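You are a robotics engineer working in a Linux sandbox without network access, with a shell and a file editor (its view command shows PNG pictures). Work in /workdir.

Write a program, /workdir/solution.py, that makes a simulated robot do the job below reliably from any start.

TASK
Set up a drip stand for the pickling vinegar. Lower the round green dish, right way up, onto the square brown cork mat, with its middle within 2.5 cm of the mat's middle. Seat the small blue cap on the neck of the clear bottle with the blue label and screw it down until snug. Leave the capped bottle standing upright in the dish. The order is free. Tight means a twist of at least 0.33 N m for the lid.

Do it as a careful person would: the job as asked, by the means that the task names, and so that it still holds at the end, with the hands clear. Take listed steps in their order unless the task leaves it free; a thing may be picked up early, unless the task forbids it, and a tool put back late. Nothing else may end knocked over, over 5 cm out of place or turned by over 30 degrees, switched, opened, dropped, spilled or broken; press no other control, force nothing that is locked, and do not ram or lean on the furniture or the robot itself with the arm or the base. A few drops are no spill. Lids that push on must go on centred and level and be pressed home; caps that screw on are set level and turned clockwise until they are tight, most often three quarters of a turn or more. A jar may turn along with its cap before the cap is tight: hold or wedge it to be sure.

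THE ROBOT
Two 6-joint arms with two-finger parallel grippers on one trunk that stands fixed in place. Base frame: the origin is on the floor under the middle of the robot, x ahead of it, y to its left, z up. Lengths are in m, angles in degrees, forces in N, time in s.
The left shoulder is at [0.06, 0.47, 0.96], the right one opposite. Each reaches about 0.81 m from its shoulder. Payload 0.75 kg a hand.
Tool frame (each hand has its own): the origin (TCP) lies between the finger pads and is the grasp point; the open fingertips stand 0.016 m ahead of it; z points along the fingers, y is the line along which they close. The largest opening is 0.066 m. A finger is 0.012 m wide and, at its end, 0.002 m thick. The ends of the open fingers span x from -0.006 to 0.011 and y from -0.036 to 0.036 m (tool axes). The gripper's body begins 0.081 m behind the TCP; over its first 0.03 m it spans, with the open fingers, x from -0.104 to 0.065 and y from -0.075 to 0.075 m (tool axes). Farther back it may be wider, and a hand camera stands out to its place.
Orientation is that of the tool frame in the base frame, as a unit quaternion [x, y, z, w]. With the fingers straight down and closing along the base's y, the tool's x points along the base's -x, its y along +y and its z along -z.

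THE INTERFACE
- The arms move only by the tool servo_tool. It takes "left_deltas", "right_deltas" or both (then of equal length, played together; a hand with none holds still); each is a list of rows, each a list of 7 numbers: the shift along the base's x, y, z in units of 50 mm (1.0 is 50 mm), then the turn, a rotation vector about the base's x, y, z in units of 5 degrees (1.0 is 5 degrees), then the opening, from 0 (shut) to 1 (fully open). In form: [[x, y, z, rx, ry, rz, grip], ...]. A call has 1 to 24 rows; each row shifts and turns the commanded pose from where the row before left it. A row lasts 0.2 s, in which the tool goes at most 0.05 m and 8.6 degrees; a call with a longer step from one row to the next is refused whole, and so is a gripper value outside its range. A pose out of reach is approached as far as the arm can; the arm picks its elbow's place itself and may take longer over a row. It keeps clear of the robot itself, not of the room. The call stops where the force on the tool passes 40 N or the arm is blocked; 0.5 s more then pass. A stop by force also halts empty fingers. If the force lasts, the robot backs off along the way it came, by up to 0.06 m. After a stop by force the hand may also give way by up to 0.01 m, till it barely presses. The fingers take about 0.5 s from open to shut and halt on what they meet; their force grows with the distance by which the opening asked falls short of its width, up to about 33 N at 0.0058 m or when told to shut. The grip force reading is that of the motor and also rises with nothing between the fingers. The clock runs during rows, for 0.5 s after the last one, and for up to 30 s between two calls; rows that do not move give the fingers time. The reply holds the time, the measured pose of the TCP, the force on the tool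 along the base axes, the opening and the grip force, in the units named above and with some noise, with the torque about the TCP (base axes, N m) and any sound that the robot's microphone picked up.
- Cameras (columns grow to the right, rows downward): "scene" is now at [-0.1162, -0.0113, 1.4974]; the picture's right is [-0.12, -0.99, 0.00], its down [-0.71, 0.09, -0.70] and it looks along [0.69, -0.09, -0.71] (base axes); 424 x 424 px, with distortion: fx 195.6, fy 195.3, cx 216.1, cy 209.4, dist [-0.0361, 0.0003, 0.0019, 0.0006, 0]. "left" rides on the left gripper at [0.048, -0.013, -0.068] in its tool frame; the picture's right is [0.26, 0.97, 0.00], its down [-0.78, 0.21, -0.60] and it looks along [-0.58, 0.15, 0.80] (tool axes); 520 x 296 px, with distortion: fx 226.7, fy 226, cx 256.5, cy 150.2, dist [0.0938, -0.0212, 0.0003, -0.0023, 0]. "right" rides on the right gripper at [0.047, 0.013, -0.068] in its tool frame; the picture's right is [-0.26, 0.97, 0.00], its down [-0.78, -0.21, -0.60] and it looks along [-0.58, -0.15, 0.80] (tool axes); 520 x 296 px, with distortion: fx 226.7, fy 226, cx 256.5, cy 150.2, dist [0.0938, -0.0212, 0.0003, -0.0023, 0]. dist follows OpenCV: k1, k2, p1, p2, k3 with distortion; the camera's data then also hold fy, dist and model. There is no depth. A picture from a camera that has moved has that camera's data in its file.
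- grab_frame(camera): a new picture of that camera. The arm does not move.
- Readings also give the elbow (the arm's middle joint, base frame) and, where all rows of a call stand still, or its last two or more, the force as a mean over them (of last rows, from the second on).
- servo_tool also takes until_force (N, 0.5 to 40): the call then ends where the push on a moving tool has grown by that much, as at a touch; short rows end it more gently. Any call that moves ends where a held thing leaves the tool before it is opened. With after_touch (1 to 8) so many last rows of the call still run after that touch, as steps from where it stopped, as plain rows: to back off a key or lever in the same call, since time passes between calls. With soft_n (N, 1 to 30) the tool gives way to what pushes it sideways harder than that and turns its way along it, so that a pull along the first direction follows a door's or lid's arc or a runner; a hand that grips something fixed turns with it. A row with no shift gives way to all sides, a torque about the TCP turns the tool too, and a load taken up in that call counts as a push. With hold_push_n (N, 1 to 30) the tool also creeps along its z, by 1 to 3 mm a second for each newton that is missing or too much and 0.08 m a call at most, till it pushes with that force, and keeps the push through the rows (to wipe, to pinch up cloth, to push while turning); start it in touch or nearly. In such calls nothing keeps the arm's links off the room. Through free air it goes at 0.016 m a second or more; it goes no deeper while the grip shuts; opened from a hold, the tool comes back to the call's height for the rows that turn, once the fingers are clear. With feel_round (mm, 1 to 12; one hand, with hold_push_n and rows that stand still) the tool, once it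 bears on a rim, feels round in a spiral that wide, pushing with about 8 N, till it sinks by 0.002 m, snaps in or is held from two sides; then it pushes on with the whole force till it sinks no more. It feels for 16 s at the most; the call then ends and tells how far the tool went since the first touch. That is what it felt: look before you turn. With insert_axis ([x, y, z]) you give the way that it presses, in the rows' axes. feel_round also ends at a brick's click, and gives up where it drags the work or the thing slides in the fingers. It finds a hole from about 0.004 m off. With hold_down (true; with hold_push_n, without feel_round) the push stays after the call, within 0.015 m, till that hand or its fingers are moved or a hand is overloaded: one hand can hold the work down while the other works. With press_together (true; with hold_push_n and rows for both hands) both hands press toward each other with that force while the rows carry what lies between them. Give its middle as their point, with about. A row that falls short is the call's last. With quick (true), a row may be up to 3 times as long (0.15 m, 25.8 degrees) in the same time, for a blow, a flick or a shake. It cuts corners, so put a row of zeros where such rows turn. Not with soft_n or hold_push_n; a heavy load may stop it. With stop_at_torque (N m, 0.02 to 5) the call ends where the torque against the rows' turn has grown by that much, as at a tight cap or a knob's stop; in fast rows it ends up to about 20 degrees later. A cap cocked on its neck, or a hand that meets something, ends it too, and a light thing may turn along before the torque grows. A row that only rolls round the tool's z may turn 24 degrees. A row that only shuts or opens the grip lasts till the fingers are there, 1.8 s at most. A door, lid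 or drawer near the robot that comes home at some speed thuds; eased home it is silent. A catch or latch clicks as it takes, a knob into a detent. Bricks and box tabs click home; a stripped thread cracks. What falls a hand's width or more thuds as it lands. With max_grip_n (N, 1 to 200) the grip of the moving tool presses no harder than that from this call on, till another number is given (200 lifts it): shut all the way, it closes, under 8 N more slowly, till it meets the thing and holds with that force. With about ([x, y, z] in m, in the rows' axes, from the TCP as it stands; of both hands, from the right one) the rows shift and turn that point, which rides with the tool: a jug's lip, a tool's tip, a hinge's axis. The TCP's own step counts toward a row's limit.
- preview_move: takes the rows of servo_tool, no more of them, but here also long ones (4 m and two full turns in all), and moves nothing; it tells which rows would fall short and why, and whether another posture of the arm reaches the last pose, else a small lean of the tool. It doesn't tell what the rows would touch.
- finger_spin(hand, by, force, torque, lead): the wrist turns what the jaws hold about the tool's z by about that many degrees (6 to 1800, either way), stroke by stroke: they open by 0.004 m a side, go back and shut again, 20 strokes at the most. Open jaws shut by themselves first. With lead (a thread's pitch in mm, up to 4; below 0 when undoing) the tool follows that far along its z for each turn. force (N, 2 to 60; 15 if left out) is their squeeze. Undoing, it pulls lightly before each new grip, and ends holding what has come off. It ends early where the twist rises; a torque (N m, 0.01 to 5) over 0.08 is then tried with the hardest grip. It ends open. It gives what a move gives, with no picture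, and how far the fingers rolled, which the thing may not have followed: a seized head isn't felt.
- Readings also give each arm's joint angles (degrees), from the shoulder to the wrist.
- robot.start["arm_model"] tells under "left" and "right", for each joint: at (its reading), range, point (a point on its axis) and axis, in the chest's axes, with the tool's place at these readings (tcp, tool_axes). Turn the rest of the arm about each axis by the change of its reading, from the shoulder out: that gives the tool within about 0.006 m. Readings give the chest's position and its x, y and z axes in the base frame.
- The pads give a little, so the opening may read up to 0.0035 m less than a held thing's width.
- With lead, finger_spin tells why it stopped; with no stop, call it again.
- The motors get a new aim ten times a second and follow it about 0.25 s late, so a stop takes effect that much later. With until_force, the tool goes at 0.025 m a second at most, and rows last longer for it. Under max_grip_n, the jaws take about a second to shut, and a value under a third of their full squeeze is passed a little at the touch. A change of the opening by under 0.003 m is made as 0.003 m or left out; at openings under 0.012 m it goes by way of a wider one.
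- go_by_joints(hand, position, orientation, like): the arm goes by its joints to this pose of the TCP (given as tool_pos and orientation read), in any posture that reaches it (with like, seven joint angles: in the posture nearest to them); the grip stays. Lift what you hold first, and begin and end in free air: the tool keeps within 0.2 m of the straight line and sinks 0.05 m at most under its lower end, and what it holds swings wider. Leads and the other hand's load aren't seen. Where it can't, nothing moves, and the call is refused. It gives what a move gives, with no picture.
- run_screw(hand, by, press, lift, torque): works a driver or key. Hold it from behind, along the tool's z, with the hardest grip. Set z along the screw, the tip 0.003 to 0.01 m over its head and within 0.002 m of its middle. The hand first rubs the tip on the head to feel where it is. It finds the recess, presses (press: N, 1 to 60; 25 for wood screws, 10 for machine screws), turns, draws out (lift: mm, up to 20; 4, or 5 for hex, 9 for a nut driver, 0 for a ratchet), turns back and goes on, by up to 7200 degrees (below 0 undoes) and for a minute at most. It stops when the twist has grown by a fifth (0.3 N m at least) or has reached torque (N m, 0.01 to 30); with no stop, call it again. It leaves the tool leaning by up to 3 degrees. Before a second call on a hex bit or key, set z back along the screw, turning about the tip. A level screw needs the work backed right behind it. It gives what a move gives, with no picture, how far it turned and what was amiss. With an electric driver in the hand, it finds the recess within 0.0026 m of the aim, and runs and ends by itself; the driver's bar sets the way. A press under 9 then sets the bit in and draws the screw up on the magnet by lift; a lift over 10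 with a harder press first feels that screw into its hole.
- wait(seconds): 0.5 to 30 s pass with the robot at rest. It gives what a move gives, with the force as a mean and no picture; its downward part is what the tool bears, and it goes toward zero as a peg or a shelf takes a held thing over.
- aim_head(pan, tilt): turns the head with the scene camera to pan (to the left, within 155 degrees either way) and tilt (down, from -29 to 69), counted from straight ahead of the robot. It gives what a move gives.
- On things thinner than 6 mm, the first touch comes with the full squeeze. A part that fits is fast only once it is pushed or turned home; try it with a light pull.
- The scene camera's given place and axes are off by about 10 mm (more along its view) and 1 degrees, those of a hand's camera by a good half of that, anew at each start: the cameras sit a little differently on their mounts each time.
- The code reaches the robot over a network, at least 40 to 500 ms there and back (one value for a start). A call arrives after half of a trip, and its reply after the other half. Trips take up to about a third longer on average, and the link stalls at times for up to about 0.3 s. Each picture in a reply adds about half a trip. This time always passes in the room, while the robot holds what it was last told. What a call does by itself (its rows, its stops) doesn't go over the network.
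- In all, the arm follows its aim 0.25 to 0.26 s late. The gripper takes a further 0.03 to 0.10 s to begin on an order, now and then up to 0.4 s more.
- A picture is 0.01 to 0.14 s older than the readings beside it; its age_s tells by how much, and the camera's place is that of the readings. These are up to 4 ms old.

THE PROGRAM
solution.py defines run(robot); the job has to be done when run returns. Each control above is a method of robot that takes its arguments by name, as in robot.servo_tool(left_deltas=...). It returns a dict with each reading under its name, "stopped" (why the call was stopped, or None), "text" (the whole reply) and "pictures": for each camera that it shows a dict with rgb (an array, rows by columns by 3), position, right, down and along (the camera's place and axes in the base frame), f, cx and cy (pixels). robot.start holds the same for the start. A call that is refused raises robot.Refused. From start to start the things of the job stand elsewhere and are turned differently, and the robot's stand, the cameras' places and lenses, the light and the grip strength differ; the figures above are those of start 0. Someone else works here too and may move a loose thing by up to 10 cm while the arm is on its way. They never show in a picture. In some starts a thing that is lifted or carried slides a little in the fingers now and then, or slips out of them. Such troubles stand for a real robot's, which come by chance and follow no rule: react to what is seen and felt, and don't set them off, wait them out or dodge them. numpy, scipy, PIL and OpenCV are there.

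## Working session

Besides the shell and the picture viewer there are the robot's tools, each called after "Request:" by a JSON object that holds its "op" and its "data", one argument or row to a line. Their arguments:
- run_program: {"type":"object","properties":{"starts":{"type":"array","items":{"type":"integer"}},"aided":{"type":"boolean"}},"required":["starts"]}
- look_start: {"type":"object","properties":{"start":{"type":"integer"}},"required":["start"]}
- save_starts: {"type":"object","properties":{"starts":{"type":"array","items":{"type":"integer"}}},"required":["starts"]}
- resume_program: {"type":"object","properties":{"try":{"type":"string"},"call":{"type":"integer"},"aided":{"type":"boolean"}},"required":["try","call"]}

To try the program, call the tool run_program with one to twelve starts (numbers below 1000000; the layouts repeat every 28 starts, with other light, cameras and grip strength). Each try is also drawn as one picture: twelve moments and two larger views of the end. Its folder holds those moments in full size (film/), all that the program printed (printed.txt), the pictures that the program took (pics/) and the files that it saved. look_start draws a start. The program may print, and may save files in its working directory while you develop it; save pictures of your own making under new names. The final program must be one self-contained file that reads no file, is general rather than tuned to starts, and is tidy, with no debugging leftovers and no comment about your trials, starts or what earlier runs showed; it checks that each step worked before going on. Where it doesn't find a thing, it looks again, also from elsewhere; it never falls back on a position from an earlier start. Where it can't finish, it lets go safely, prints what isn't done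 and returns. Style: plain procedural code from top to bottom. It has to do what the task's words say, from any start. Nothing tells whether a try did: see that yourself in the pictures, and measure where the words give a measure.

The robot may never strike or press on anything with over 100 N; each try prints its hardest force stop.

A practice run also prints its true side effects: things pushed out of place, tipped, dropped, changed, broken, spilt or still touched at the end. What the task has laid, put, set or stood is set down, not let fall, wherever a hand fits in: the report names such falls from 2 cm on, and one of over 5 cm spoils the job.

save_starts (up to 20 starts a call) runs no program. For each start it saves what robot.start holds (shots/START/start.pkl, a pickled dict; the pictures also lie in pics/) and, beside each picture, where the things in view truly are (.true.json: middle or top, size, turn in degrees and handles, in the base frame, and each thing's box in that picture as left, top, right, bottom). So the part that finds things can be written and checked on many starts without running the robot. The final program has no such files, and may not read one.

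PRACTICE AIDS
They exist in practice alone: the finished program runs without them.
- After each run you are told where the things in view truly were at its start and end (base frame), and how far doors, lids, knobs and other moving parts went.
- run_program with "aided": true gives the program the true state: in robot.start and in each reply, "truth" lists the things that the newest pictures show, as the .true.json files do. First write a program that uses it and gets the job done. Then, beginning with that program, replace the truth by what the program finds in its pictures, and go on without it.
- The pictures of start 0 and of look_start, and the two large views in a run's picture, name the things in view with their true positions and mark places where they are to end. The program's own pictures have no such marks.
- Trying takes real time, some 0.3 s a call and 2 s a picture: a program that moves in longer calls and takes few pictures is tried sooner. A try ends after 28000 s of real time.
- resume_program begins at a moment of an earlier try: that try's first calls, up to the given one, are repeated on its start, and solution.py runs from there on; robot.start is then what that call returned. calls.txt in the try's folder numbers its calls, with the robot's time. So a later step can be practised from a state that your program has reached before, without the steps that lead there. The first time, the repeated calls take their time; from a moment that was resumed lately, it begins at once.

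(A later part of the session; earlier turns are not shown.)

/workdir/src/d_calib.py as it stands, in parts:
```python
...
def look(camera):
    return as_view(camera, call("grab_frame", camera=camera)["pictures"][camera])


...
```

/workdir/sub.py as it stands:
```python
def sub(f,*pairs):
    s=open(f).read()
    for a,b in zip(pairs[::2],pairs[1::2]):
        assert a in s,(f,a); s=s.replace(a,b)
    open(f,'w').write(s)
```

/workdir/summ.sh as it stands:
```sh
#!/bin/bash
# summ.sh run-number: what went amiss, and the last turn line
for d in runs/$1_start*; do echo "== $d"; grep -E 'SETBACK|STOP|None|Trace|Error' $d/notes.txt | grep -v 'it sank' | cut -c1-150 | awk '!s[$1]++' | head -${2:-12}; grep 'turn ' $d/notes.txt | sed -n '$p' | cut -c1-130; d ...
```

Request:
{"op": "run_program", "data": {
  "starts": [8,14,17,21,9,7],
  "aided": true
}}

```text
start 8: the program ran to its end; ended at 427 s after 333 calls; force stops 0; side effects: none; picture: runs/019_start8/film.png
truly, at the start (base frame, m): nut dish middle [0.439, -0.198, 0.93], turned -24.0 degrees; cork trivet middle [0.436, 0.082, 0.913], turned -88.0 degrees; condiment bottle middle [0.524, 0.271, 1.026], turned 60.0 degrees; nut dish top [0.439, -0.198, 0.914], turned -24.0 degrees; apple ring middle [0.36, -0.53, 0.913], turned -90.0 degrees; apple ring middle [0.435, -0.53, 0.913], turned -90.0 degrees; lid middle [0.42, 0.32, 0.919], turned -90.0 degrees; apple ring middle [0.51, -0.53, 0.913], turned -90.0 degrees; popping corn cup middle [0.39, 0.7, 0.94], turned -90.0 degrees; lid middle [0.68, -0.405, 0.999], turned -90.0 degrees; popper switch middle [0.513, 0.78, 0.954], turned to 0.0 degrees (shut 0.0, open 60.0); screw-top jelly jar middle [0.68, -0.405, 0.956],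 turned -90.0 degrees
truly, at the end (base frame, m): nut dish middle [0.438, 0.086, 0.936], turned 2.0 degrees; cork trivet middle [0.436, 0.082, 0.913], turned -88.0 degrees; condiment bottle middle [0.446, 0.079, 1.036], turned 37.0 degrees; nut dish top [0.438, 0.086, 0.92], turned 2.0 degrees; apple ring middle [0.36, -0.53, 0.913], turned -90.0 degrees; apple ring middle [0.435, -0.53, 0.913], turned -90.0 degrees; popping corn cup middle [0.39, 0.7, 0.94], turned -90.0 degrees; apple ring middle [0.51, -0.53, 0.913], turned -90.0 degrees; lid middle [0.446, 0.078, 1.147], turned 59.0 degrees
truly, parts that move: popper switch turns from 0 (shut) to 60 (open) degrees: 0 at the start, 0 to 0 on the way, 0 at the end; jar cabinet right drawer slides from 0 (shut) to 368 (open) mm: 0 at the start, 0 to 0 on the way, 0 at the end; window cabinet right drawer slides from 0 (shut) to 368 (open) mm: 0 at the start, 0 to 0 on the way, 0 at the end; dehydrator top tray slides from 0 (shut) to 190 (open) mm: 0 at the start, 0 to 0 on the way, 0 at the end; dehydrator middle tray slides from 0 (shut) to 190 (open) mm: 0 at the start, 0 to 0 on the way, 0 at the end; window cabinet left drawer slides from 0 (shut) to 368 (open) mm: 0 at the start, 0 to 0 on the way, 0 at the end
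Setback: the dish slipped out of the right hand.
While clearing away: the right hand cannot reach [0.408 0.041 1.   ].
Done: the capped bottle stands in the dish on the mat.

start 14: the program ran to its end; ended at 199 s after 156 calls; force stops 0; side effects: none; picture: runs/019_start14/film.png
truly, at the start (base frame, m): nut dish middle [0.54, -0.202, 0.93], turned 165.0 degrees; cork trivet middle [0.473, 0.001, 0.913], turned -86.0 degrees; condiment bottle middle [0.599, 0.233, 1.026], turned 104.0 degrees; nut dish top [0.54, -0.202, 0.914], turned 165.0 degrees; apple ring middle [0.41, -0.58, 0.913], turned -90.0 degrees; popping corn cup middle [0.44, 0.65, 0.94], turned -90.0 degrees; apple ring middle [0.485, -0.58, 0.913], turned -90.0 degrees; lid middle [0.47, 0.27, 0.919], turned -90.0 degrees; apple ring middle [0.56, -0.58, 0.913], turned -90.0 degrees
truly, at the end (base frame, m): nut dish middle [0.54, -0.202, 0.93], turned 165.0 degrees; cork trivet middle [0.473, 0.001, 0.913], turned -86.0 degrees; condiment bottle middle [0.378, 0.23, 1.026], turned 91.0 degrees; nut dish top [0.54, -0.202, 0.914], turned 165.0 degrees; apple ring middle [0.41, -0.58, 0.913], turned -90.0 degrees; popping corn cup middle [0.44, 0.65, 0.94], turned -90.0 degrees; apple ring middle [0.485, -0.58, 0.913], turned -90.0 degrees; apple ring middle [0.56, -0.58, 0.913], turned -90.0 degrees; popper switch middle [0.563, 0.73, 0.954], turned to 0.0 degrees (shut 0.0, open 60.0)
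truly, parts that move: jar cabinet right drawer slides from 0 (shut) to 368 (open) mm: 0 at the start, 0 to 0 on the way, 0 at the end; window cabinet right drawer slides from 0 (shut) to 368 (open) mm: 0 at the start, 0 to 0 on the way, 0 at the end; popper hood turns from 0 (shut) to 100 (open) degrees: -0 at the start, -0 to -0 on the way, -0 at the end; popper switch turns from 0 (shut) to 60 (open) degrees: 0 at the start, 0 to 0 on the way, 0 at the end; window cabinet left drawer slides from 0 (shut) to 368 (open) mm: 0 at the start, 0 to 0 on the way, 0 at the end; blind slat turns from 0 (shut) to 72 (open) degrees: 0 at the start, 0 to 0 on the way, 0 at the end; blind slat turns from 0 (shut) to 72 (open) degrees: 0 at the start, 0 to 0 on the way, 0 at the end; blind slat turns from 0 (shut) to 72 (open) degrees: 0 at the start, 0 to 0 on the way, 0 at the end
Setback: the bottle is not where it was.
While putting down: the left hand cannot reach [0.463 0.269 1.207].
Setback: the hand has no room at the cap.
Not done: the cap is not screwed tight on the bottle; the dish is not on the middle of the mat; the bottle does not stand in the dish.

start 17: the program ran to its end; ended at 543 s after 388 calls; force stops 4, the hardest at 40 N; side effects: none; picture: runs/019_start17/film.png
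truly, at the start (base frame, m): nut dish middle [0.45, -0.262, 0.93], turned -139.0 degrees; cork trivet middle [0.419, 0.007, 0.913], turned -94.0 degrees; condiment bottle middle [0.346, 0.167, 1.026], turned 141.0 degrees; nut dish top [0.45, -0.262, 0.914], turned -139.0 degrees; popping corn cup middle [0.39, 0.6, 0.94], turned -90.0 degrees; apple ring middle [0.36, -0.63, 0.913], turned -90.0 degrees; apple ring middle [0.435, -0.63, 0.913], turned -90.0 degrees; apple ring middle [0.51, -0.63, 0.913], turned -90.0 degrees; popper switch middle [0.513, 0.68, 0.954], turned to 0.0 degrees (shut 0.0, open 60.0); lid middle [0.42, 0.22, 0.919], turned -90.0 degrees; popper hood middle [0.598, 0.719, 1.169], turned to -0.0 degrees (shut 0.0, open 100.0); hot air popcorn popper middle [0.599, 0.68, 1.02], turned -90.0 degrees; lid middle [0.68, -0.518, 0.999], turned -90.0 degrees; screw-top jelly jar middle [0.68, -0.518, 0.956], turned -90.0 degrees; pint canning jar middle [0.65, -0.288, 0.971], turned -90.0 degrees
truly, at the end (base frame, m): nut dish middle [0.45, -0.262, 0.93], turned -139.0 degrees; cork trivet middle [0.419, 0.007, 0.913], turned -94.0 degrees; condiment bottle middle [0.338, 0.193, 1.026], turned 144.0 degrees; nut dish top [0.45, -0.262, 0.914], turned -139.0 degrees; popping corn cup middle [0.39, 0.6, 0.94], turned -90.0 degrees; apple ring middle [0.36, -0.63, 0.913], turned -90.0 degrees; lid middle [0.449, 0.328, 0.919], turned -102.0 degrees; apple ring middle [0.435, -0.63, 0.913], turned -90.0 degrees; popper hood middle [0.598, 0.719, 1.169], turned to -0.0 degrees (shut 0.0, open 100.0); popper switch middle [0.513, 0.68, 0.954], turned to 0.0 degrees (shut 0.0, open 60.0); apple ring middle [0.51, -0.63, 0.913], turned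 -90.0 degrees; lid middle [0.68, -0.518, 0.999], turned -90.0 degrees; hot air popcorn popper middle [0.599, 0.68, 1.02], turned -90.0 degrees
truly, parts that move: popper switch turns from 0 (shut) to 60 (open) degrees: 0 at the start, 0 to 0 on the way, 0 at the end; popper hood turns from 0 (shut) to 100 (open) degrees: -0 at the start, -0 to -0 on the way, -0 at the end; jar cabinet right drawer slides from 0 (shut) to 368 (open) mm: 0 at the start, 0 to 0 on the way, 0 at the end; window cabinet right drawer slides from 0 (shut) to 368 (open) mm: 0 at the start, 0 to 0 on the way, 0 at the end; window cabinet left drawer slides from 0 (shut) to 368 (open) mm: 0 at the start, 0 to 0 on the way, 0 at the end
Setback: the cap does not go on the neck.
Setback: the cap does not go on the neck.
Not done: the cap is not screwed tight on the bottle; the dish is not on the middle of the mat; the bottle does not stand in the dish.

start 21: the program ran to its end; ended at 383 s after 337 calls; force stops 0; side effects: none; picture: runs/019_start21/film.png
truly, at the start (base frame, m): nut dish middle [0.376, -0.373, 0.93], turned 149.0 degrees; cork trivet middle [0.378, -0.162, 0.913], turned 88.0 degrees; condiment bottle middle [0.461, 0.04, 1.026], turned -117.0 degrees; nut dish top [0.376, -0.373, 0.914], turned 149.0 degrees; popping corn cup middle [0.34, 0.55, 0.94], turned -90.0 degrees; popper switch middle [0.463, 0.63, 0.954], turned to 0.0 degrees (shut 0.0, open 60.0); apple ring middle [0.31, -0.68, 0.913], turned -90.0 degrees; apple ring middle [0.385, -0.68, 0.913], turned -90.0 degrees; hot air popcorn popper middle [0.549, 0.63, 1.02], turned -90.0 degrees; pint canning jar middle [0.575, -0.37, 0.971], turned -90.0 degrees; apple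 ring middle [0.46, -0.68, 0.913], turned -90.0 degrees; lid middle [0.605, -0.6, 0.999], turned -90.0 degrees; lid middle [0.37, 0.17, 0.919], turned -90.0 degrees; screw-top jelly jar middle [0.605, -0.6, 0.956], turned -90.0 degrees
truly, at the end (base frame, m): nut dish middle [0.381, -0.165, 0.936], turned 169.0 degrees; cork trivet middle [0.378, -0.162, 0.913], turned 88.0 degrees; condiment bottle middle [0.382, -0.167, 1.036], turned -138.0 degrees; nut dish top [0.381, -0.165, 0.92], turned 169.0 degrees; popping corn cup middle [0.34, 0.55, 0.94], turned -90.0 degrees; lid middle [0.382, -0.167, 1.148], turned 108.0 degrees; popper switch middle [0.463, 0.63, 0.954], turned to 0.0 degrees (shut 0.0, open 60.0); apple ring middle [0.31, -0.68, 0.913], turned -90.0 degrees; hot air popcorn popper middle [0.549, 0.63, 1.02], turned -90.0 degrees; apple ring middle [0.385, -0.68, 0.913], turned -90.0 degrees; pint canning jar middle [0.575, -0.37, 0.971], turned -90.0 degrees; lid middle [0.605, -0.6, 0.999], turned -90.0 degrees; apple ring middle [0.46, -0.68, 0.913], turned -90.0 degrees; screw-top jelly jar middle [0.605, -0.6, 0.956], turned -90.0 degrees
truly, parts that move: popper switch turns from 0 (shut) to 60 (open) degrees: 0 at the start, 0 to 0 on the way, 0 at the end; jar cabinet right drawer slides from 0 (shut) to 368 (open) mm: 0 at the start, 0 to 0 on the way, 0 at the end; popper hood turns from 0 (shut) to 100 (open) degrees: -0 at the start, -0 to -0 on the way, -0 at the end; blind slat turns from 0 (shut) to 72 (open) degrees: 0 at the start, 0 to 0 on the way, 0 at the end; blind slat turns from 0 (shut) to 72 (open) degrees: 0 at the start, 0 to 0 on the way, 0 at the end; blind slat turns from 0 (shut) to 72 (open) degrees: 0 at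 the start, 0 to 0 on the way, 0 at the end; blind slat turns from 0 (shut) to 72 (open) degrees: 0 at the start, 0 to 0 on the way, 0 at the end; window cabinet left drawer slides from 0 (shut) to 368 (open) mm: 0 at the start, 0 to 0 on the way, 0 at the end
Done: the capped bottle stands in the dish on the mat.

start 9: the program ran to its end; ended at 393 s after 299 calls; force stops 0; side effects: none; picture: runs/019_start9/film.png
truly, at the start (base frame, m): nut dish middle [0.376, -0.2, 0.93], turned -1.0 degrees; cork trivet middle [0.372, 0.06, 0.913], turned -93.0 degrees; condiment bottle middle [0.474, 0.296, 1.026], turned -112.0 degrees; nut dish top [0.376, -0.2, 0.914], turned -1.0 degrees; apple ring middle [0.31, -0.58, 0.913], turned -90.0 degrees; apple ring middle [0.385, -0.58, 0.913], turned -90.0 degrees; popping corn cup middle [0.34, 0.65, 0.94], turned -90.0 degrees; apple ring middle [0.46, -0.58, 0.913], turned -90.0 degrees; lid middle [0.37, 0.27, 0.919], turned -90.0 degrees; lid middle [0.63, -0.444, 0.999], turned -90.0 degrees; popper switch middle [0.463, 0.73, 0.954], turned to 0.0 degrees (shut 0.0, open 60.0); popper hood middle [0.548, 0.769, 1.169], turned to -0.0 degrees (shut 0.0, open 100.0); screw-top jelly jar middle [0.63, -0.444, 0.956], turned -90.0 degrees; hot air popcorn popper middle [0.549, 0.73, 1.02], turned -90.0 degrees; jar cabinet right drawer middle [0.462, 0.424, 0.755], slid to 0.0 (shut 0.0, open 0.368); window cabinet right drawer middle [0.463, -0.534, 0.756], slid to 0.0 (shut 0.0, open 0.368)
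truly, at the end (base frame, m): nut dish middle [0.379, 0.055, 0.936], turned 6.0 degrees; cork trivet middle [0.373, 0.061, 0.913], turned -93.0 degrees; condiment bottle middle [0.376, 0.056, 1.036], turned -141.0 degrees; apple ring middle [0.31, -0.58, 0.913], turned -90.0 degrees; popping corn cup middle [0.34, 0.65, 0.94], turned -90.0 degrees; apple ring middle [0.385, -0.58, 0.913], turned -90.0 degrees; apple ring middle [0.46, -0.58, 0.913], turned -90.0 degrees; popper hood middle [0.548, 0.769, 1.169], turned to -0.0 degrees (shut 0.0, open 100.0); popper switch middle [0.463, 0.73, 0.954], turned to 0.0 degrees (shut 0.0, open 60.0); lid middle [0.63, -0.444, 0.999], turned -90.0 degrees; lid middle [0.376, 0.056, 1.148], turned 145.0 degrees; hot air popcorn popper middle [0.549, 0.73, 1.02], turned -90.0 degrees; screw-top jelly jar middle [0.63, -0.444, 0.956], turned -90.0 degrees
truly, parts that move: popper switch turns from 0 (shut) to 60 (open) degrees: 0 at the start, 0 to 0 on the way, 0 at the end; popper hood turns from 0 (shut) to 100 (open) degrees: -0 at the start, -0 to -0 on the way, -0 at the end; jar cabinet right drawer slides from 0 (shut) to 368 (open) mm: 0 at the start, 0 to 0 on the way, 0 at the end; window cabinet right drawer slides from 0 (shut) to 368 (open) mm: 0 at the start, 0 to 0 on the way, 0 at the end; blind slat turns from 0 (shut) to 72 (open) degrees: 0 at the start, 0 to 0 on the way, 0 at the end; blind slat turns from 0 (shut) to 72 (open) degrees: 0 at the start, 0 to 0 on the way, 0 at the end; blind slat turns from 0 (shut) to 72 (open) degrees: 0 at the start, 0 to 0 on the way, 0 at the end; blind slat turns from 0 (shut) to 72 (open) degrees: 0 at the start, 0 to 0 on the way, 0 at the end
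Done: the capped bottle stands in the dish on the mat.

start 7: the program ran to its end; ended at 413 s after 377 calls; force stops 0; side effects: none; picture: runs/019_start7/film.png
truly, at the start (base frame, m): nut dish middle [0.45, -0.229, 0.93], turned -17.0 degrees; cork trivet middle [0.385, -0.013, 0.913], turned -123.0 degrees; condiment bottle middle [0.302, 0.172, 1.026], turned 3.0 degrees; nut dish top [0.45, -0.229, 0.914], turned -17.0 degrees; apple ring middle [0.31, -0.53, 0.913], turned -90.0 degrees; apple ring middle [0.385, -0.53, 0.913], turned -90.0 degrees; lid middle [0.37, 0.32, 0.919], turned -90.0 degrees; apple ring middle [0.46, -0.53, 0.913], turned -90.0 degrees; popping corn cup middle [0.34, 0.7, 0.94], turned -90.0 degrees; lid middle [0.63, -0.51, 0.999], turned -90.0 degrees; screw-top jelly jar middle [0.63, -0.51, 0.956], turned -90.0 degrees; popper switch middle [0.463, 0.78, 0.954], turned to 0.0 degrees (shut 0.0, open 60.0); pint canning jar middle [0.6, -0.28, 0.971], turned -90.0 degrees; dehydrator top tray middle [0.597, -0.76, 1.077], slid to 0.0 (shut 0.0, open 0.19); popper hood middle [0.548, 0.819, 1.169], turned to -0.0 degrees (shut 0.0, open 100.0); jar cabinet right drawer middle [0.462, 0.474, 0.755], slid to 0.0 (shut 0.0, open 0.368)
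truly, at the end (base frame, m): nut dish middle [0.39, -0.017, 0.936], turned 1.0 degrees; cork trivet middle [0.385, -0.013, 0.913], turned -123.0 degrees; condiment bottle middle [0.393, -0.021, 1.036], turned -2.0 degrees; nut dish top [0.39, -0.017, 0.92], turned 1.0 degrees; apple ring middle [0.31, -0.53, 0.913], turned -90.0 degrees; apple ring middle [0.385, -0.53, 0.913], turned -90.0 degrees; apple ring middle [0.46, -0.53, 0.913], turned -90.0 degrees; popping corn cup middle [0.34, 0.7, 0.94], turned -90.0 degrees; lid middle [0.63, -0.51, 0.999], turned -90.0 degrees; popper hood middle [0.548, 0.819, 1.169], turned to -0.0 degrees (shut 0.0, open 100.0); screw-top jelly jar middle [0.63, -0.51, 0.956], turned -90.0 degrees; popper switch middle [0.463, 0.78, 0.954], turned to 0.0 degrees (shut 0.0, open 60.0); dehydrator top tray middle [0.597, -0.76, 1.077], slid to 0.0 (shut 0.0, open 0.19)
truly, parts that move: popper switch turns from 0 (shut) to 60 (open) degrees: 0 at the start, 0 to 0 on the way, 0 at the end; dehydrator top tray slides from 0 (shut) to 190 (open) mm: 0 at the start, 0 to 0 on the way, 0 at the end; popper hood turns from 0 (shut) to 100 (open) degrees: -0 at the start, -0 to -0 on the way, -0 at the end; jar cabinet right drawer slides from 0 (shut) to 368 (open) mm: 0 at the start, 0 to 0 on the way, 0 at the end; window cabinet right drawer slides from 0 (shut) to 368 (open) mm: 0 at the start, 0 to 0 on the way, 0 at the end; dehydrator middle tray slides from 0 (shut) to 190 (open) mm: 0 at the start, 0 to 0 on the way, 0 at the end; blind slat turns from 0 (shut) to 72 (open) degrees: 0 at the start, 0 to 0 on the way, 0 at the end; blind slat turns from 0 (shut) to 72 (open) degrees: 0 at the start, 0 to 0 on the way, 0 at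 the end
Done: the capped bottle stands in the dish on the mat.
```

```bash
cd /workdir
./summ.sh 019; echo; awk -F'[][]' '$2>60' runs/019_start14/notes.txt | grep -v ' > ' | cut -c1-130; echo;  awk -F'[][]' '$2>100 && $2<230' runs/019_start17/notes.txt | grep -v ' > ' | cut -c1-130
```

```text
== runs/019_start14
[97] see open bottle scene None fit 0.10 true [0.378, 0.183, 1.026]
[102] see ring right None fit 0.07 true [0.378, 0.183, 1.026]
[152] !! SETBACK in take_cap the hand has no room at the cap
== runs/019_start17
[29] see cap scene None fit 0.15 true [0.42, 0.22, 0.919]
[159]    STOP stopped in row 6 (left hand): the force on the tool passed its limit at 40 N (the readings are from after the  the left tool went since 
[170]    STOP stopped in row 6 (left hand): the force on the tool passed its limit at 40 N (the readings are from after the  the left tool went since 
[181]    STOP stopped in row 6 (left hand): the force on the tool passed its limit at 40 N (the readings are from after the  the left tool went since 
[183] !! SETBACK in seat_cap the cap does not go on the neck
[329]    STOP stopped in row 6 (left hand): the force on the tool passed its limit at 40 N (the readings are from after the  the left tool went since 
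[331] !! SETBACK in seat_cap the cap does not go on the neck
== runs/019_start21
[224] turn 298.0 tw 0.57 rise 0.48 z 1.1495 0.0304 0.0446 rel 114.0 byaw -124.0 tilt 2 2 z 1.138 1.027
== runs/019_start7
[270] turn 596.0 tw 0.65 rise 0.52 z 1.1526 0.0306 0.0449 rel 177.0 byaw -4.0 tilt 1 1 z 1.138 1.027
== runs/019_start8
[221]    STOP stopped in row 1 (right hand): the held thing left the tool; the commanded pose is now the measured one stopped in row 1 (right hand): t
[232] !! SETBACK in place_dish the dish slipped out of the right hand
[185] turn 264.0 tw 0.65 rise 0.49 z 1.1508 0.0299 0.0454 rel 339.0 byaw 46.0 tilt 2 1 z 1.138 1.027
== runs/019_start9
[193] turn 262.0 tw 0.65 rise 0.49 z 1.1478 0.0303 0.0451 rel 75.0 byaw -131.0 tilt 0 0 z 1.138 1.027

[75] see open bottle scene [0.7097 0.0013 0.91  ] fit 0.14 err [ 331.7 -181.7] tilt 0 foot 0.91
[82] see cap left [0.4633 0.2693 0.91  ] fit 0.42 err [-6.7 -0.7] tilt 0 foot 0.91
[89] see cap left [0.4633 0.2693 0.91  ] fit 0.38 err [-6.7 -0.7] tilt 0 foot 0.91
[90]    width 0.0304 33.1
[93] in hand [-1.2  0.2 20.9] fit 0.42 err [-5.8 -1.5 -1.5] tilt 0
[97] see open bottle scene None fit 0.10 true [0.378, 0.183, 1.026]
[102] see ring right None fit 0.07 true [0.378, 0.183, 1.026]
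[102] !! SETBACK in take_bottle the bottle is not where it was
[113] see open bottle scene [0.3727 0.178  0.91  ] fit 0.15 err [-5.3 -5. ] tilt 0 foot 0.91
[114] see mat scene [0.4653 0.0031 0.91  ] fit 0.64 err [-7.7  2.1] tilt 0 foot 0.91
[115] see cap scene [0.6976 0.152  0.91  ] fit 0.40
[116] PLAN edge 0.333 W [0.372 0.232 0.91 ] 0.3924 0.7682
[118] see open bottle scene [0.3727 0.179  0.91  ] fit 0.16 err [-5.3 -4. ] tilt 0 foot 0.91
[124] see ring left [0.3743 0.181  0.91  ] fit 0.14 err [-3.7 -2. ] tilt 0 foot 0.91
[132] see ring left [0.3743 0.1817 0.91  ] fit 0.19 err [-3.7 -1.3] tilt 0 foot 0.91
[133]    width 0.0254 32.9
[152] see open bottle scene [0.373 0.227 0.91 ] fit 0.17 err [-5. -3.] tilt 0 foot 0.91
[152] !! SETBACK in take_cap the hand has no room at the cap

[101] see open bottle scene [0.348  0.2193 0.91  ] fit 0.20 err [1.  6.3] tilt 0 foot 0.91
[109] see cap left [0.4496 0.3213 0.91  ] fit 0.43 err [0.6 2.3] tilt 0 foot 0.91
[117] see cap left [0.45   0.3209 0.91  ] fit 0.38 err [1.  1.9] tilt 0 foot 0.91
[118]    width 0.0299 32.9
[121] in hand [ 0.7 -0.7 17.4] fit 0.48 err [-0.9  3.1  1.9] tilt 0
[125] see open bottle scene [0.349 0.218 0.91 ] fit 0.23 err [2. 5.] tilt 0 foot 0.91
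[131] see ring right [0.34   0.2103 0.91  ] fit 0.49 err [-7.  -2.7] tilt 0 foot 0.91
[135] see ring right [0.3403 0.2103 0.91  ] fit 0.46 err [-6.7 -2.7] tilt 0 foot 0.91
[142] see ring right [0.34  0.211 0.91 ] fit 0.40 err [-7. -2.] tilt 0 foot 0.91
[143]    width 0.0475 32.6
[149] see ring left [0.3473 0.2177 0.91  ] fit 0.41 err [0.3 3.7] tilt 0 foot 0.91
[150] in hand [ 1.3 -0.8 15.4] fit 0.48 err [1.8 2.2 5.2] tilt 0
[159]    STOP stopped in row 6 (left hand): the force on the tool passed its limit at 40 N (the readings are from after the  the l
[162] in hand [ 0.9 -0.3 15.9] fit 0.45 err [1.  1.7 4.4] tilt 4
[170]    STOP stopped in row 6 (left hand): the force on the tool passed its limit at 40 N (the readings are from after the  the l
[173] in hand [ 0.8 -0.4 16.1] fit 0.45 err [0.9 2.5 4.3] tilt 5
[181]    STOP stopped in row 6 (left hand): the force on the tool passed its limit at 40 N (the readings are from after the  the l
[183] !! SETBACK in seat_cap the cap does not go on the neck
```

```bash
cd /workdir && ls && wc -l src/* && cat src/a_head.py src/b_kin.py src/c_motion.py
```

```text
__pycache__
ba.py
build.sh
dev.py
exp1.py
exp2.py
exp3.py
exp4.py
exp5.py
kin.py
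lag.pkl
lagdata.py
mkresume.py
mont.py
off.py
old_c_motion.py
pics
plot.py
runs
sheet.py
shots
show.py
solution.py
src
start0
sub.py
summ.sh
t1.py
t10.py
t11.py
t12.py
t13.py
t14.py
t15.py
t2.py
t20.py
t21.py
t22.py
t23.py
t24.py
t25.py
t26.py
t27.py
t28.py
t29.py
t3.py
t30.py
t31.py
t4.py
t5.py
t6.py
t7.py
t8.py
t9.py
   35 src/a_head.py
  100 src/b_kin.py
  107 src/c_motion.py
  200 src/d_calib.py
  136 src/e_see.py
  138 src/f_hands.py
   57 src/g_bottle.py
  207 src/h_cap.py
   72 src/i_dish.py
   20 src/x_main.py
   74 src/z_dbg.py
 1146 total
"""Drip stand: screw the cap on the bottle, put the dish on the mat, stand the bottle in the dish.

Lengths are in metres and angles in degrees. Poses are true poses in the base frame:
the arms' readings are corrected by a calibration made on the counter's grain.
"""
import cv2
import numpy as np
from scipy.spatial.transform import Rotation

# The counter and the things of the job.
TOP, TOP_THICK = 0.91, 0.028
MAT_SIDE, MAT_THICK = 0.19, 0.006
DISH_RADIUS, DISH_FOOT, DISH_HEIGHT, DISH_FLOOR = 0.058, 0.045, 0.041, 0.004
CAP_RADIUS, CAP_HEIGHT = 0.0155, 0.017
BOTTLE_RADIUS, BOTTLE_HEIGHT = 0.033, 0.233
RING_RADIUS, RING_HEIGHT = 0.016, 0.2155

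# The robot.
HANDS = ("left", "right")
SHOULDER = {"left": np.array([0.06, 0.47, 0.96]), "right": np.array([0.06, -0.47, 0.96])}
CAMERA_ON_HAND = {"left": np.array([0.0475, -0.0126, -0.068]), "right": np.array([0.0475, 0.0126, -0.068])}
JOINTS = [0, 1, 3, 4, 5, 6]
OPENING = 0.066
UP = np.array([0.0, 0.0, 1.0])

TRIES = 2

# What the program knows as it goes.
state = {}


class Setback(Exception):
    """A step did not go as it should."""


# ---------------------------------------------------------------- geometry and kinematics

def turn(vector):
    """Rotation matrix of a rotation vector in radians."""
    return cv2.Rodrigues(np.asarray(vector, float))[0]


def turn_vector(matrix):
    return Rotation.from_matrix(matrix).as_rotvec()


def skew(v):
    return np.cross(np.eye(3), np.asarray(v)[..., None, :])


def at(xy, z):
    return np.array([xy[0], xy[1], z])


def gap(a, b):
    """Distance of two places, seen from above."""
    return np.linalg.norm(np.asarray(a)[..., :2] - np.asarray(b)[..., :2], axis=-1)


def heading(hand, place):
    """Level unit vector from the hand's shoulder toward a place."""
    return at(place[:2] - SHOULDER[hand][:2], 0.0) / gap(place, SHOULDER[hand])


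def facing(hand, place, pitch, roll=0.0):
    """Tool axes in the arm's own plane: pitch 0 points down, 90 away from the shoulder."""
    way = heading(hand, place)
    yaw = np.degrees(np.arctan2(way[1], way[0]))
    return Rotation.from_euler("ZYZ", [yaw, 180.0 - pitch, roll], degrees=True).as_matrix()


def forward(hand, joints):
    """Tool place, tool axes and the 6 x 6 Jacobian at these joint angles (radians)."""
    model = state["model"][hand]
    rotation, shift = np.eye(3), at([0.0, 0.0], SHOULDER[hand][2])
    points, axes = [], []
    for j, angle in zip(JOINTS, joints):
        axis = rotation @ model["axis"][j]
        axis /= np.linalg.norm(axis)
        point = rotation @ model["point"][j] + shift
        step = turn(axis * (angle - np.radians(model["at"][j])))
        rotation, shift = step @ rotation, step @ (shift - point) + point
        points.append(point)
        axes.append(axis)
    place = rotation @ model["tcp"] + shift
    tool = rotation @ Rotation.from_matrix(np.transpose(model["tool_axes"])).as_matrix()
    return place, tool, np.vstack([np.cross(axes, place - np.array(points)).T, np.transpose(axes)])


def inverse(hand, place, tool):
    """Joint angles for a pose, elbow up and forearm unrolled; None where it is out of reach."""
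    wrist = place - 0.2 * tool[:, 2] - SHOULDER[hand]
    span = np.linalg.norm(wrist)
    if not 0.15 < span < 0.601:
        return None
    rise, bend = np.arcsin(wrist[2] / span), np.arccos(span / 0.606)
    waist = np.arctan2(wrist[1], wrist[0]) * np.sign(state["model"][hand]["axis"][0][2])
    tilt = rise - bend - np.arctan2(tool[2, 2], tool[:2, 2] @ wrist[:2] / np.linalg.norm(wrist[:2]))
    joints = np.array([waist, 1.37 - rise - bend, 2 * bend + 0.2, 0.0, tilt, 0.0])
    for _ in range(60):
        p, axes, jacobian = forward(hand, joints)
        miss = np.r_[place - p, turn_vector(tool @ axes.T)]
        if np.linalg.norm(miss) < 1e-5:
            limits = np.radians(state["model"][hand]["range"])[JOINTS]
            inside = np.all((joints > limits[:, 0] - 0.08) & (joints < limits[:, 1] + 0.08))
            return joints if inside else None
        step = np.linalg.solve(jacobian.T @ jacobian + 1e-5 * np.eye(6), jacobian.T @ miss)
        joints = joints + step * min(1.0, 0.4 / np.abs(step).max())
    return None


def read_pose(hand):
    reply = state["reply"]
    return np.array(reply[hand + "_tool_pos"]), Rotation.from_quat(reply[hand + "_orientation"]).as_matrix()


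def read_joints(hand):
    """The joints' readings, refined by the finer reading of the tool's pose."""
    joints = np.radians(state["reply"][hand + "_joint angles"])[JOINTS]
    (place, tool), (p, axes, jacobian) = read_pose(hand), forward(hand, joints)
    miss = np.r_[place - p, turn_vector(tool @ axes.T)]
    return joints + np.linalg.solve(jacobian.T @ jacobian + 1e-4 * np.eye(6), jacobian.T @ miss)


def corrected(hand, joints, place, axes):
    """Where a pose that rides on the hand truly is, given the joints' offsets."""
    p0, r0, _ = forward(hand, joints)
    p1, r1, _ = forward(hand, joints + state["offsets"][hand])
    return p1 + r1 @ r0.T @ (place - p0), r1 @ r0.T @ axes


def tool_pose(hand):
    return corrected(hand, read_joints(hand), *read_pose(hand))


# ---------------------------------------------------------------- moving

def call(control, **arguments):
    reply = getattr(state["robot"], control)(**arguments)
    if "left_tool_pos" in reply:
        state["reply"] = reply
    return reply


def posture(hand, place, tool):
    """The joint readings at which the hand truly is at this pose."""
    joints = inverse(hand, place, tool)
    if joints is None:
        raise Setback(f"the {hand} hand cannot reach {np.round(place, 3)}")
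    low, high = np.radians(np.array(state["model"][hand]["range"])[JOINTS] + [1.5, -1.5]).T
    return np.clip(joints - state["offsets"][hand], low, high)


def dead_band(joints):
    """How far each joint's command has to lead before its friction lets it follow."""
    return np.radians([0.1, np.clip(0.7 + 0.5 * joints[1], 0.4, 0.95), 0.25, 0.0, 0.15, 0.0])


def between(start, axes, place, tool, step):
    """Poses on the straight way from one pose to another."""
    swivel = turn_vector(tool @ axes.T)
    count = int(max(np.linalg.norm(place - start) / step, np.linalg.norm(swivel) / 0.11)) + 1
    return [(start + (place - start) * k / count, turn(swivel * k / count) @ axes) for k in range(1, count + 1)]


def straight(hand, place, tool, step=0.03):
    """Postures on the straight way from where the hand is to a pose."""
    return [posture(hand, *pose) for pose in between(*tool_pose(hand), place, tool, step)]


def rows_along(hand, path):
    """Rows that take the hand through these postures, each joint led by its dead band."""
    joints = read_joints(hand)
    place, tool, _ = forward(hand, joints + state["lead"][hand])
    rows = []
    for goal in path:
        state["lead"][hand] = np.sign(goal - joints) * dead_band(goal) * (np.abs(goal - joints) > 4e-4)
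        next_place, next_tool, _ = forward(hand, goal + state["lead"][hand])
        row = np.r_[(next_place - place) / 0.05, np.degrees(turn_vector(next_tool @ tool.T)) / 5.0]
        count = int(max(np.linalg.norm(row[:3]) / 0.95, np.linalg.norm(row[3:]) / 1.65)) + 1
        rows += [row / count] * count
        joints, place, tool = goal, next_place, next_tool
    return rows


def send(rows, rest=0, **options):
    """Play each hand's rows and then some still ones; true if no row was cut short."""
    count = max(map(len, rows.values())) + rest
    deltas = {hand + "_deltas": [list(map(float, row)) + [state["grip"][hand]]
                                 for row in (r + [np.zeros(6)] * count)[:count]] for hand, r in rows.items()}
    for first in range(0, count, 24):
        reply = call("servo_tool", **{name: r[first:first + 24] for name, r in deltas.items()}, **options)
        if reply["stopped"] or "out of reach" in reply["text"]:
            state["lead"].update({hand: np.zeros(6) for hand in rows})
            return False
    return True


def follow(paths, rest=0, **options):
    return send({hand: rows_along(hand, path) for hand, path in paths.items()}, rest, **options)


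def swing(hand, place, tool):
    """Go by evenly turning joints, which takes the wrist smoothly through its straight posture."""
    goal = posture(hand, place, tool)
    for _ in range(3):
        start = read_joints(hand)
        count = int(np.degrees(np.abs(goal - start).max()) / 4.0) + 1
        if follow({hand: np.linspace(start, goal, count + 1)[1:]}):
            return
    raise Setback(f"the {hand} arm is stuck")


def glide(hand, place, tool, stride=0.03, step=0.015):
    """Go straight in short calls, each of which makes up for the lag of the one before."""
    path = straight(hand, place, tool, step)
    size = max(1, round(stride / step))
    for first in range(0, len(path), size):
        if not follow({hand: path[first:first + size]}):
            return False
    return True


def settle(hand, place, tool, within=0.0012, tries=8):
    """Correct the hand till it is at the pose, and ease the joints; returns how far off it is."""
    goal = posture(hand, place, tool)
    for attempt in range(tries + 1):
        here, axes = tool_pose(hand)
        miss = np.linalg.norm(np.r_[place - here, 0.05 * turn_vector(tool @ axes.T)])
        if miss < within or attempt == tries:
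            break
        follow({hand: [goal]})
    follow({hand: [read_joints(hand)]})
    return np.linalg.norm(place - tool_pose(hand)[0])


def set_grip(hand, width, **options):
    state["grip"][hand] = float(np.clip(width / OPENING, 0.0, 1.0))
    send({hand: []}, rest=3, **options)
    return state["reply"][hand + "_gripper_width"]
```

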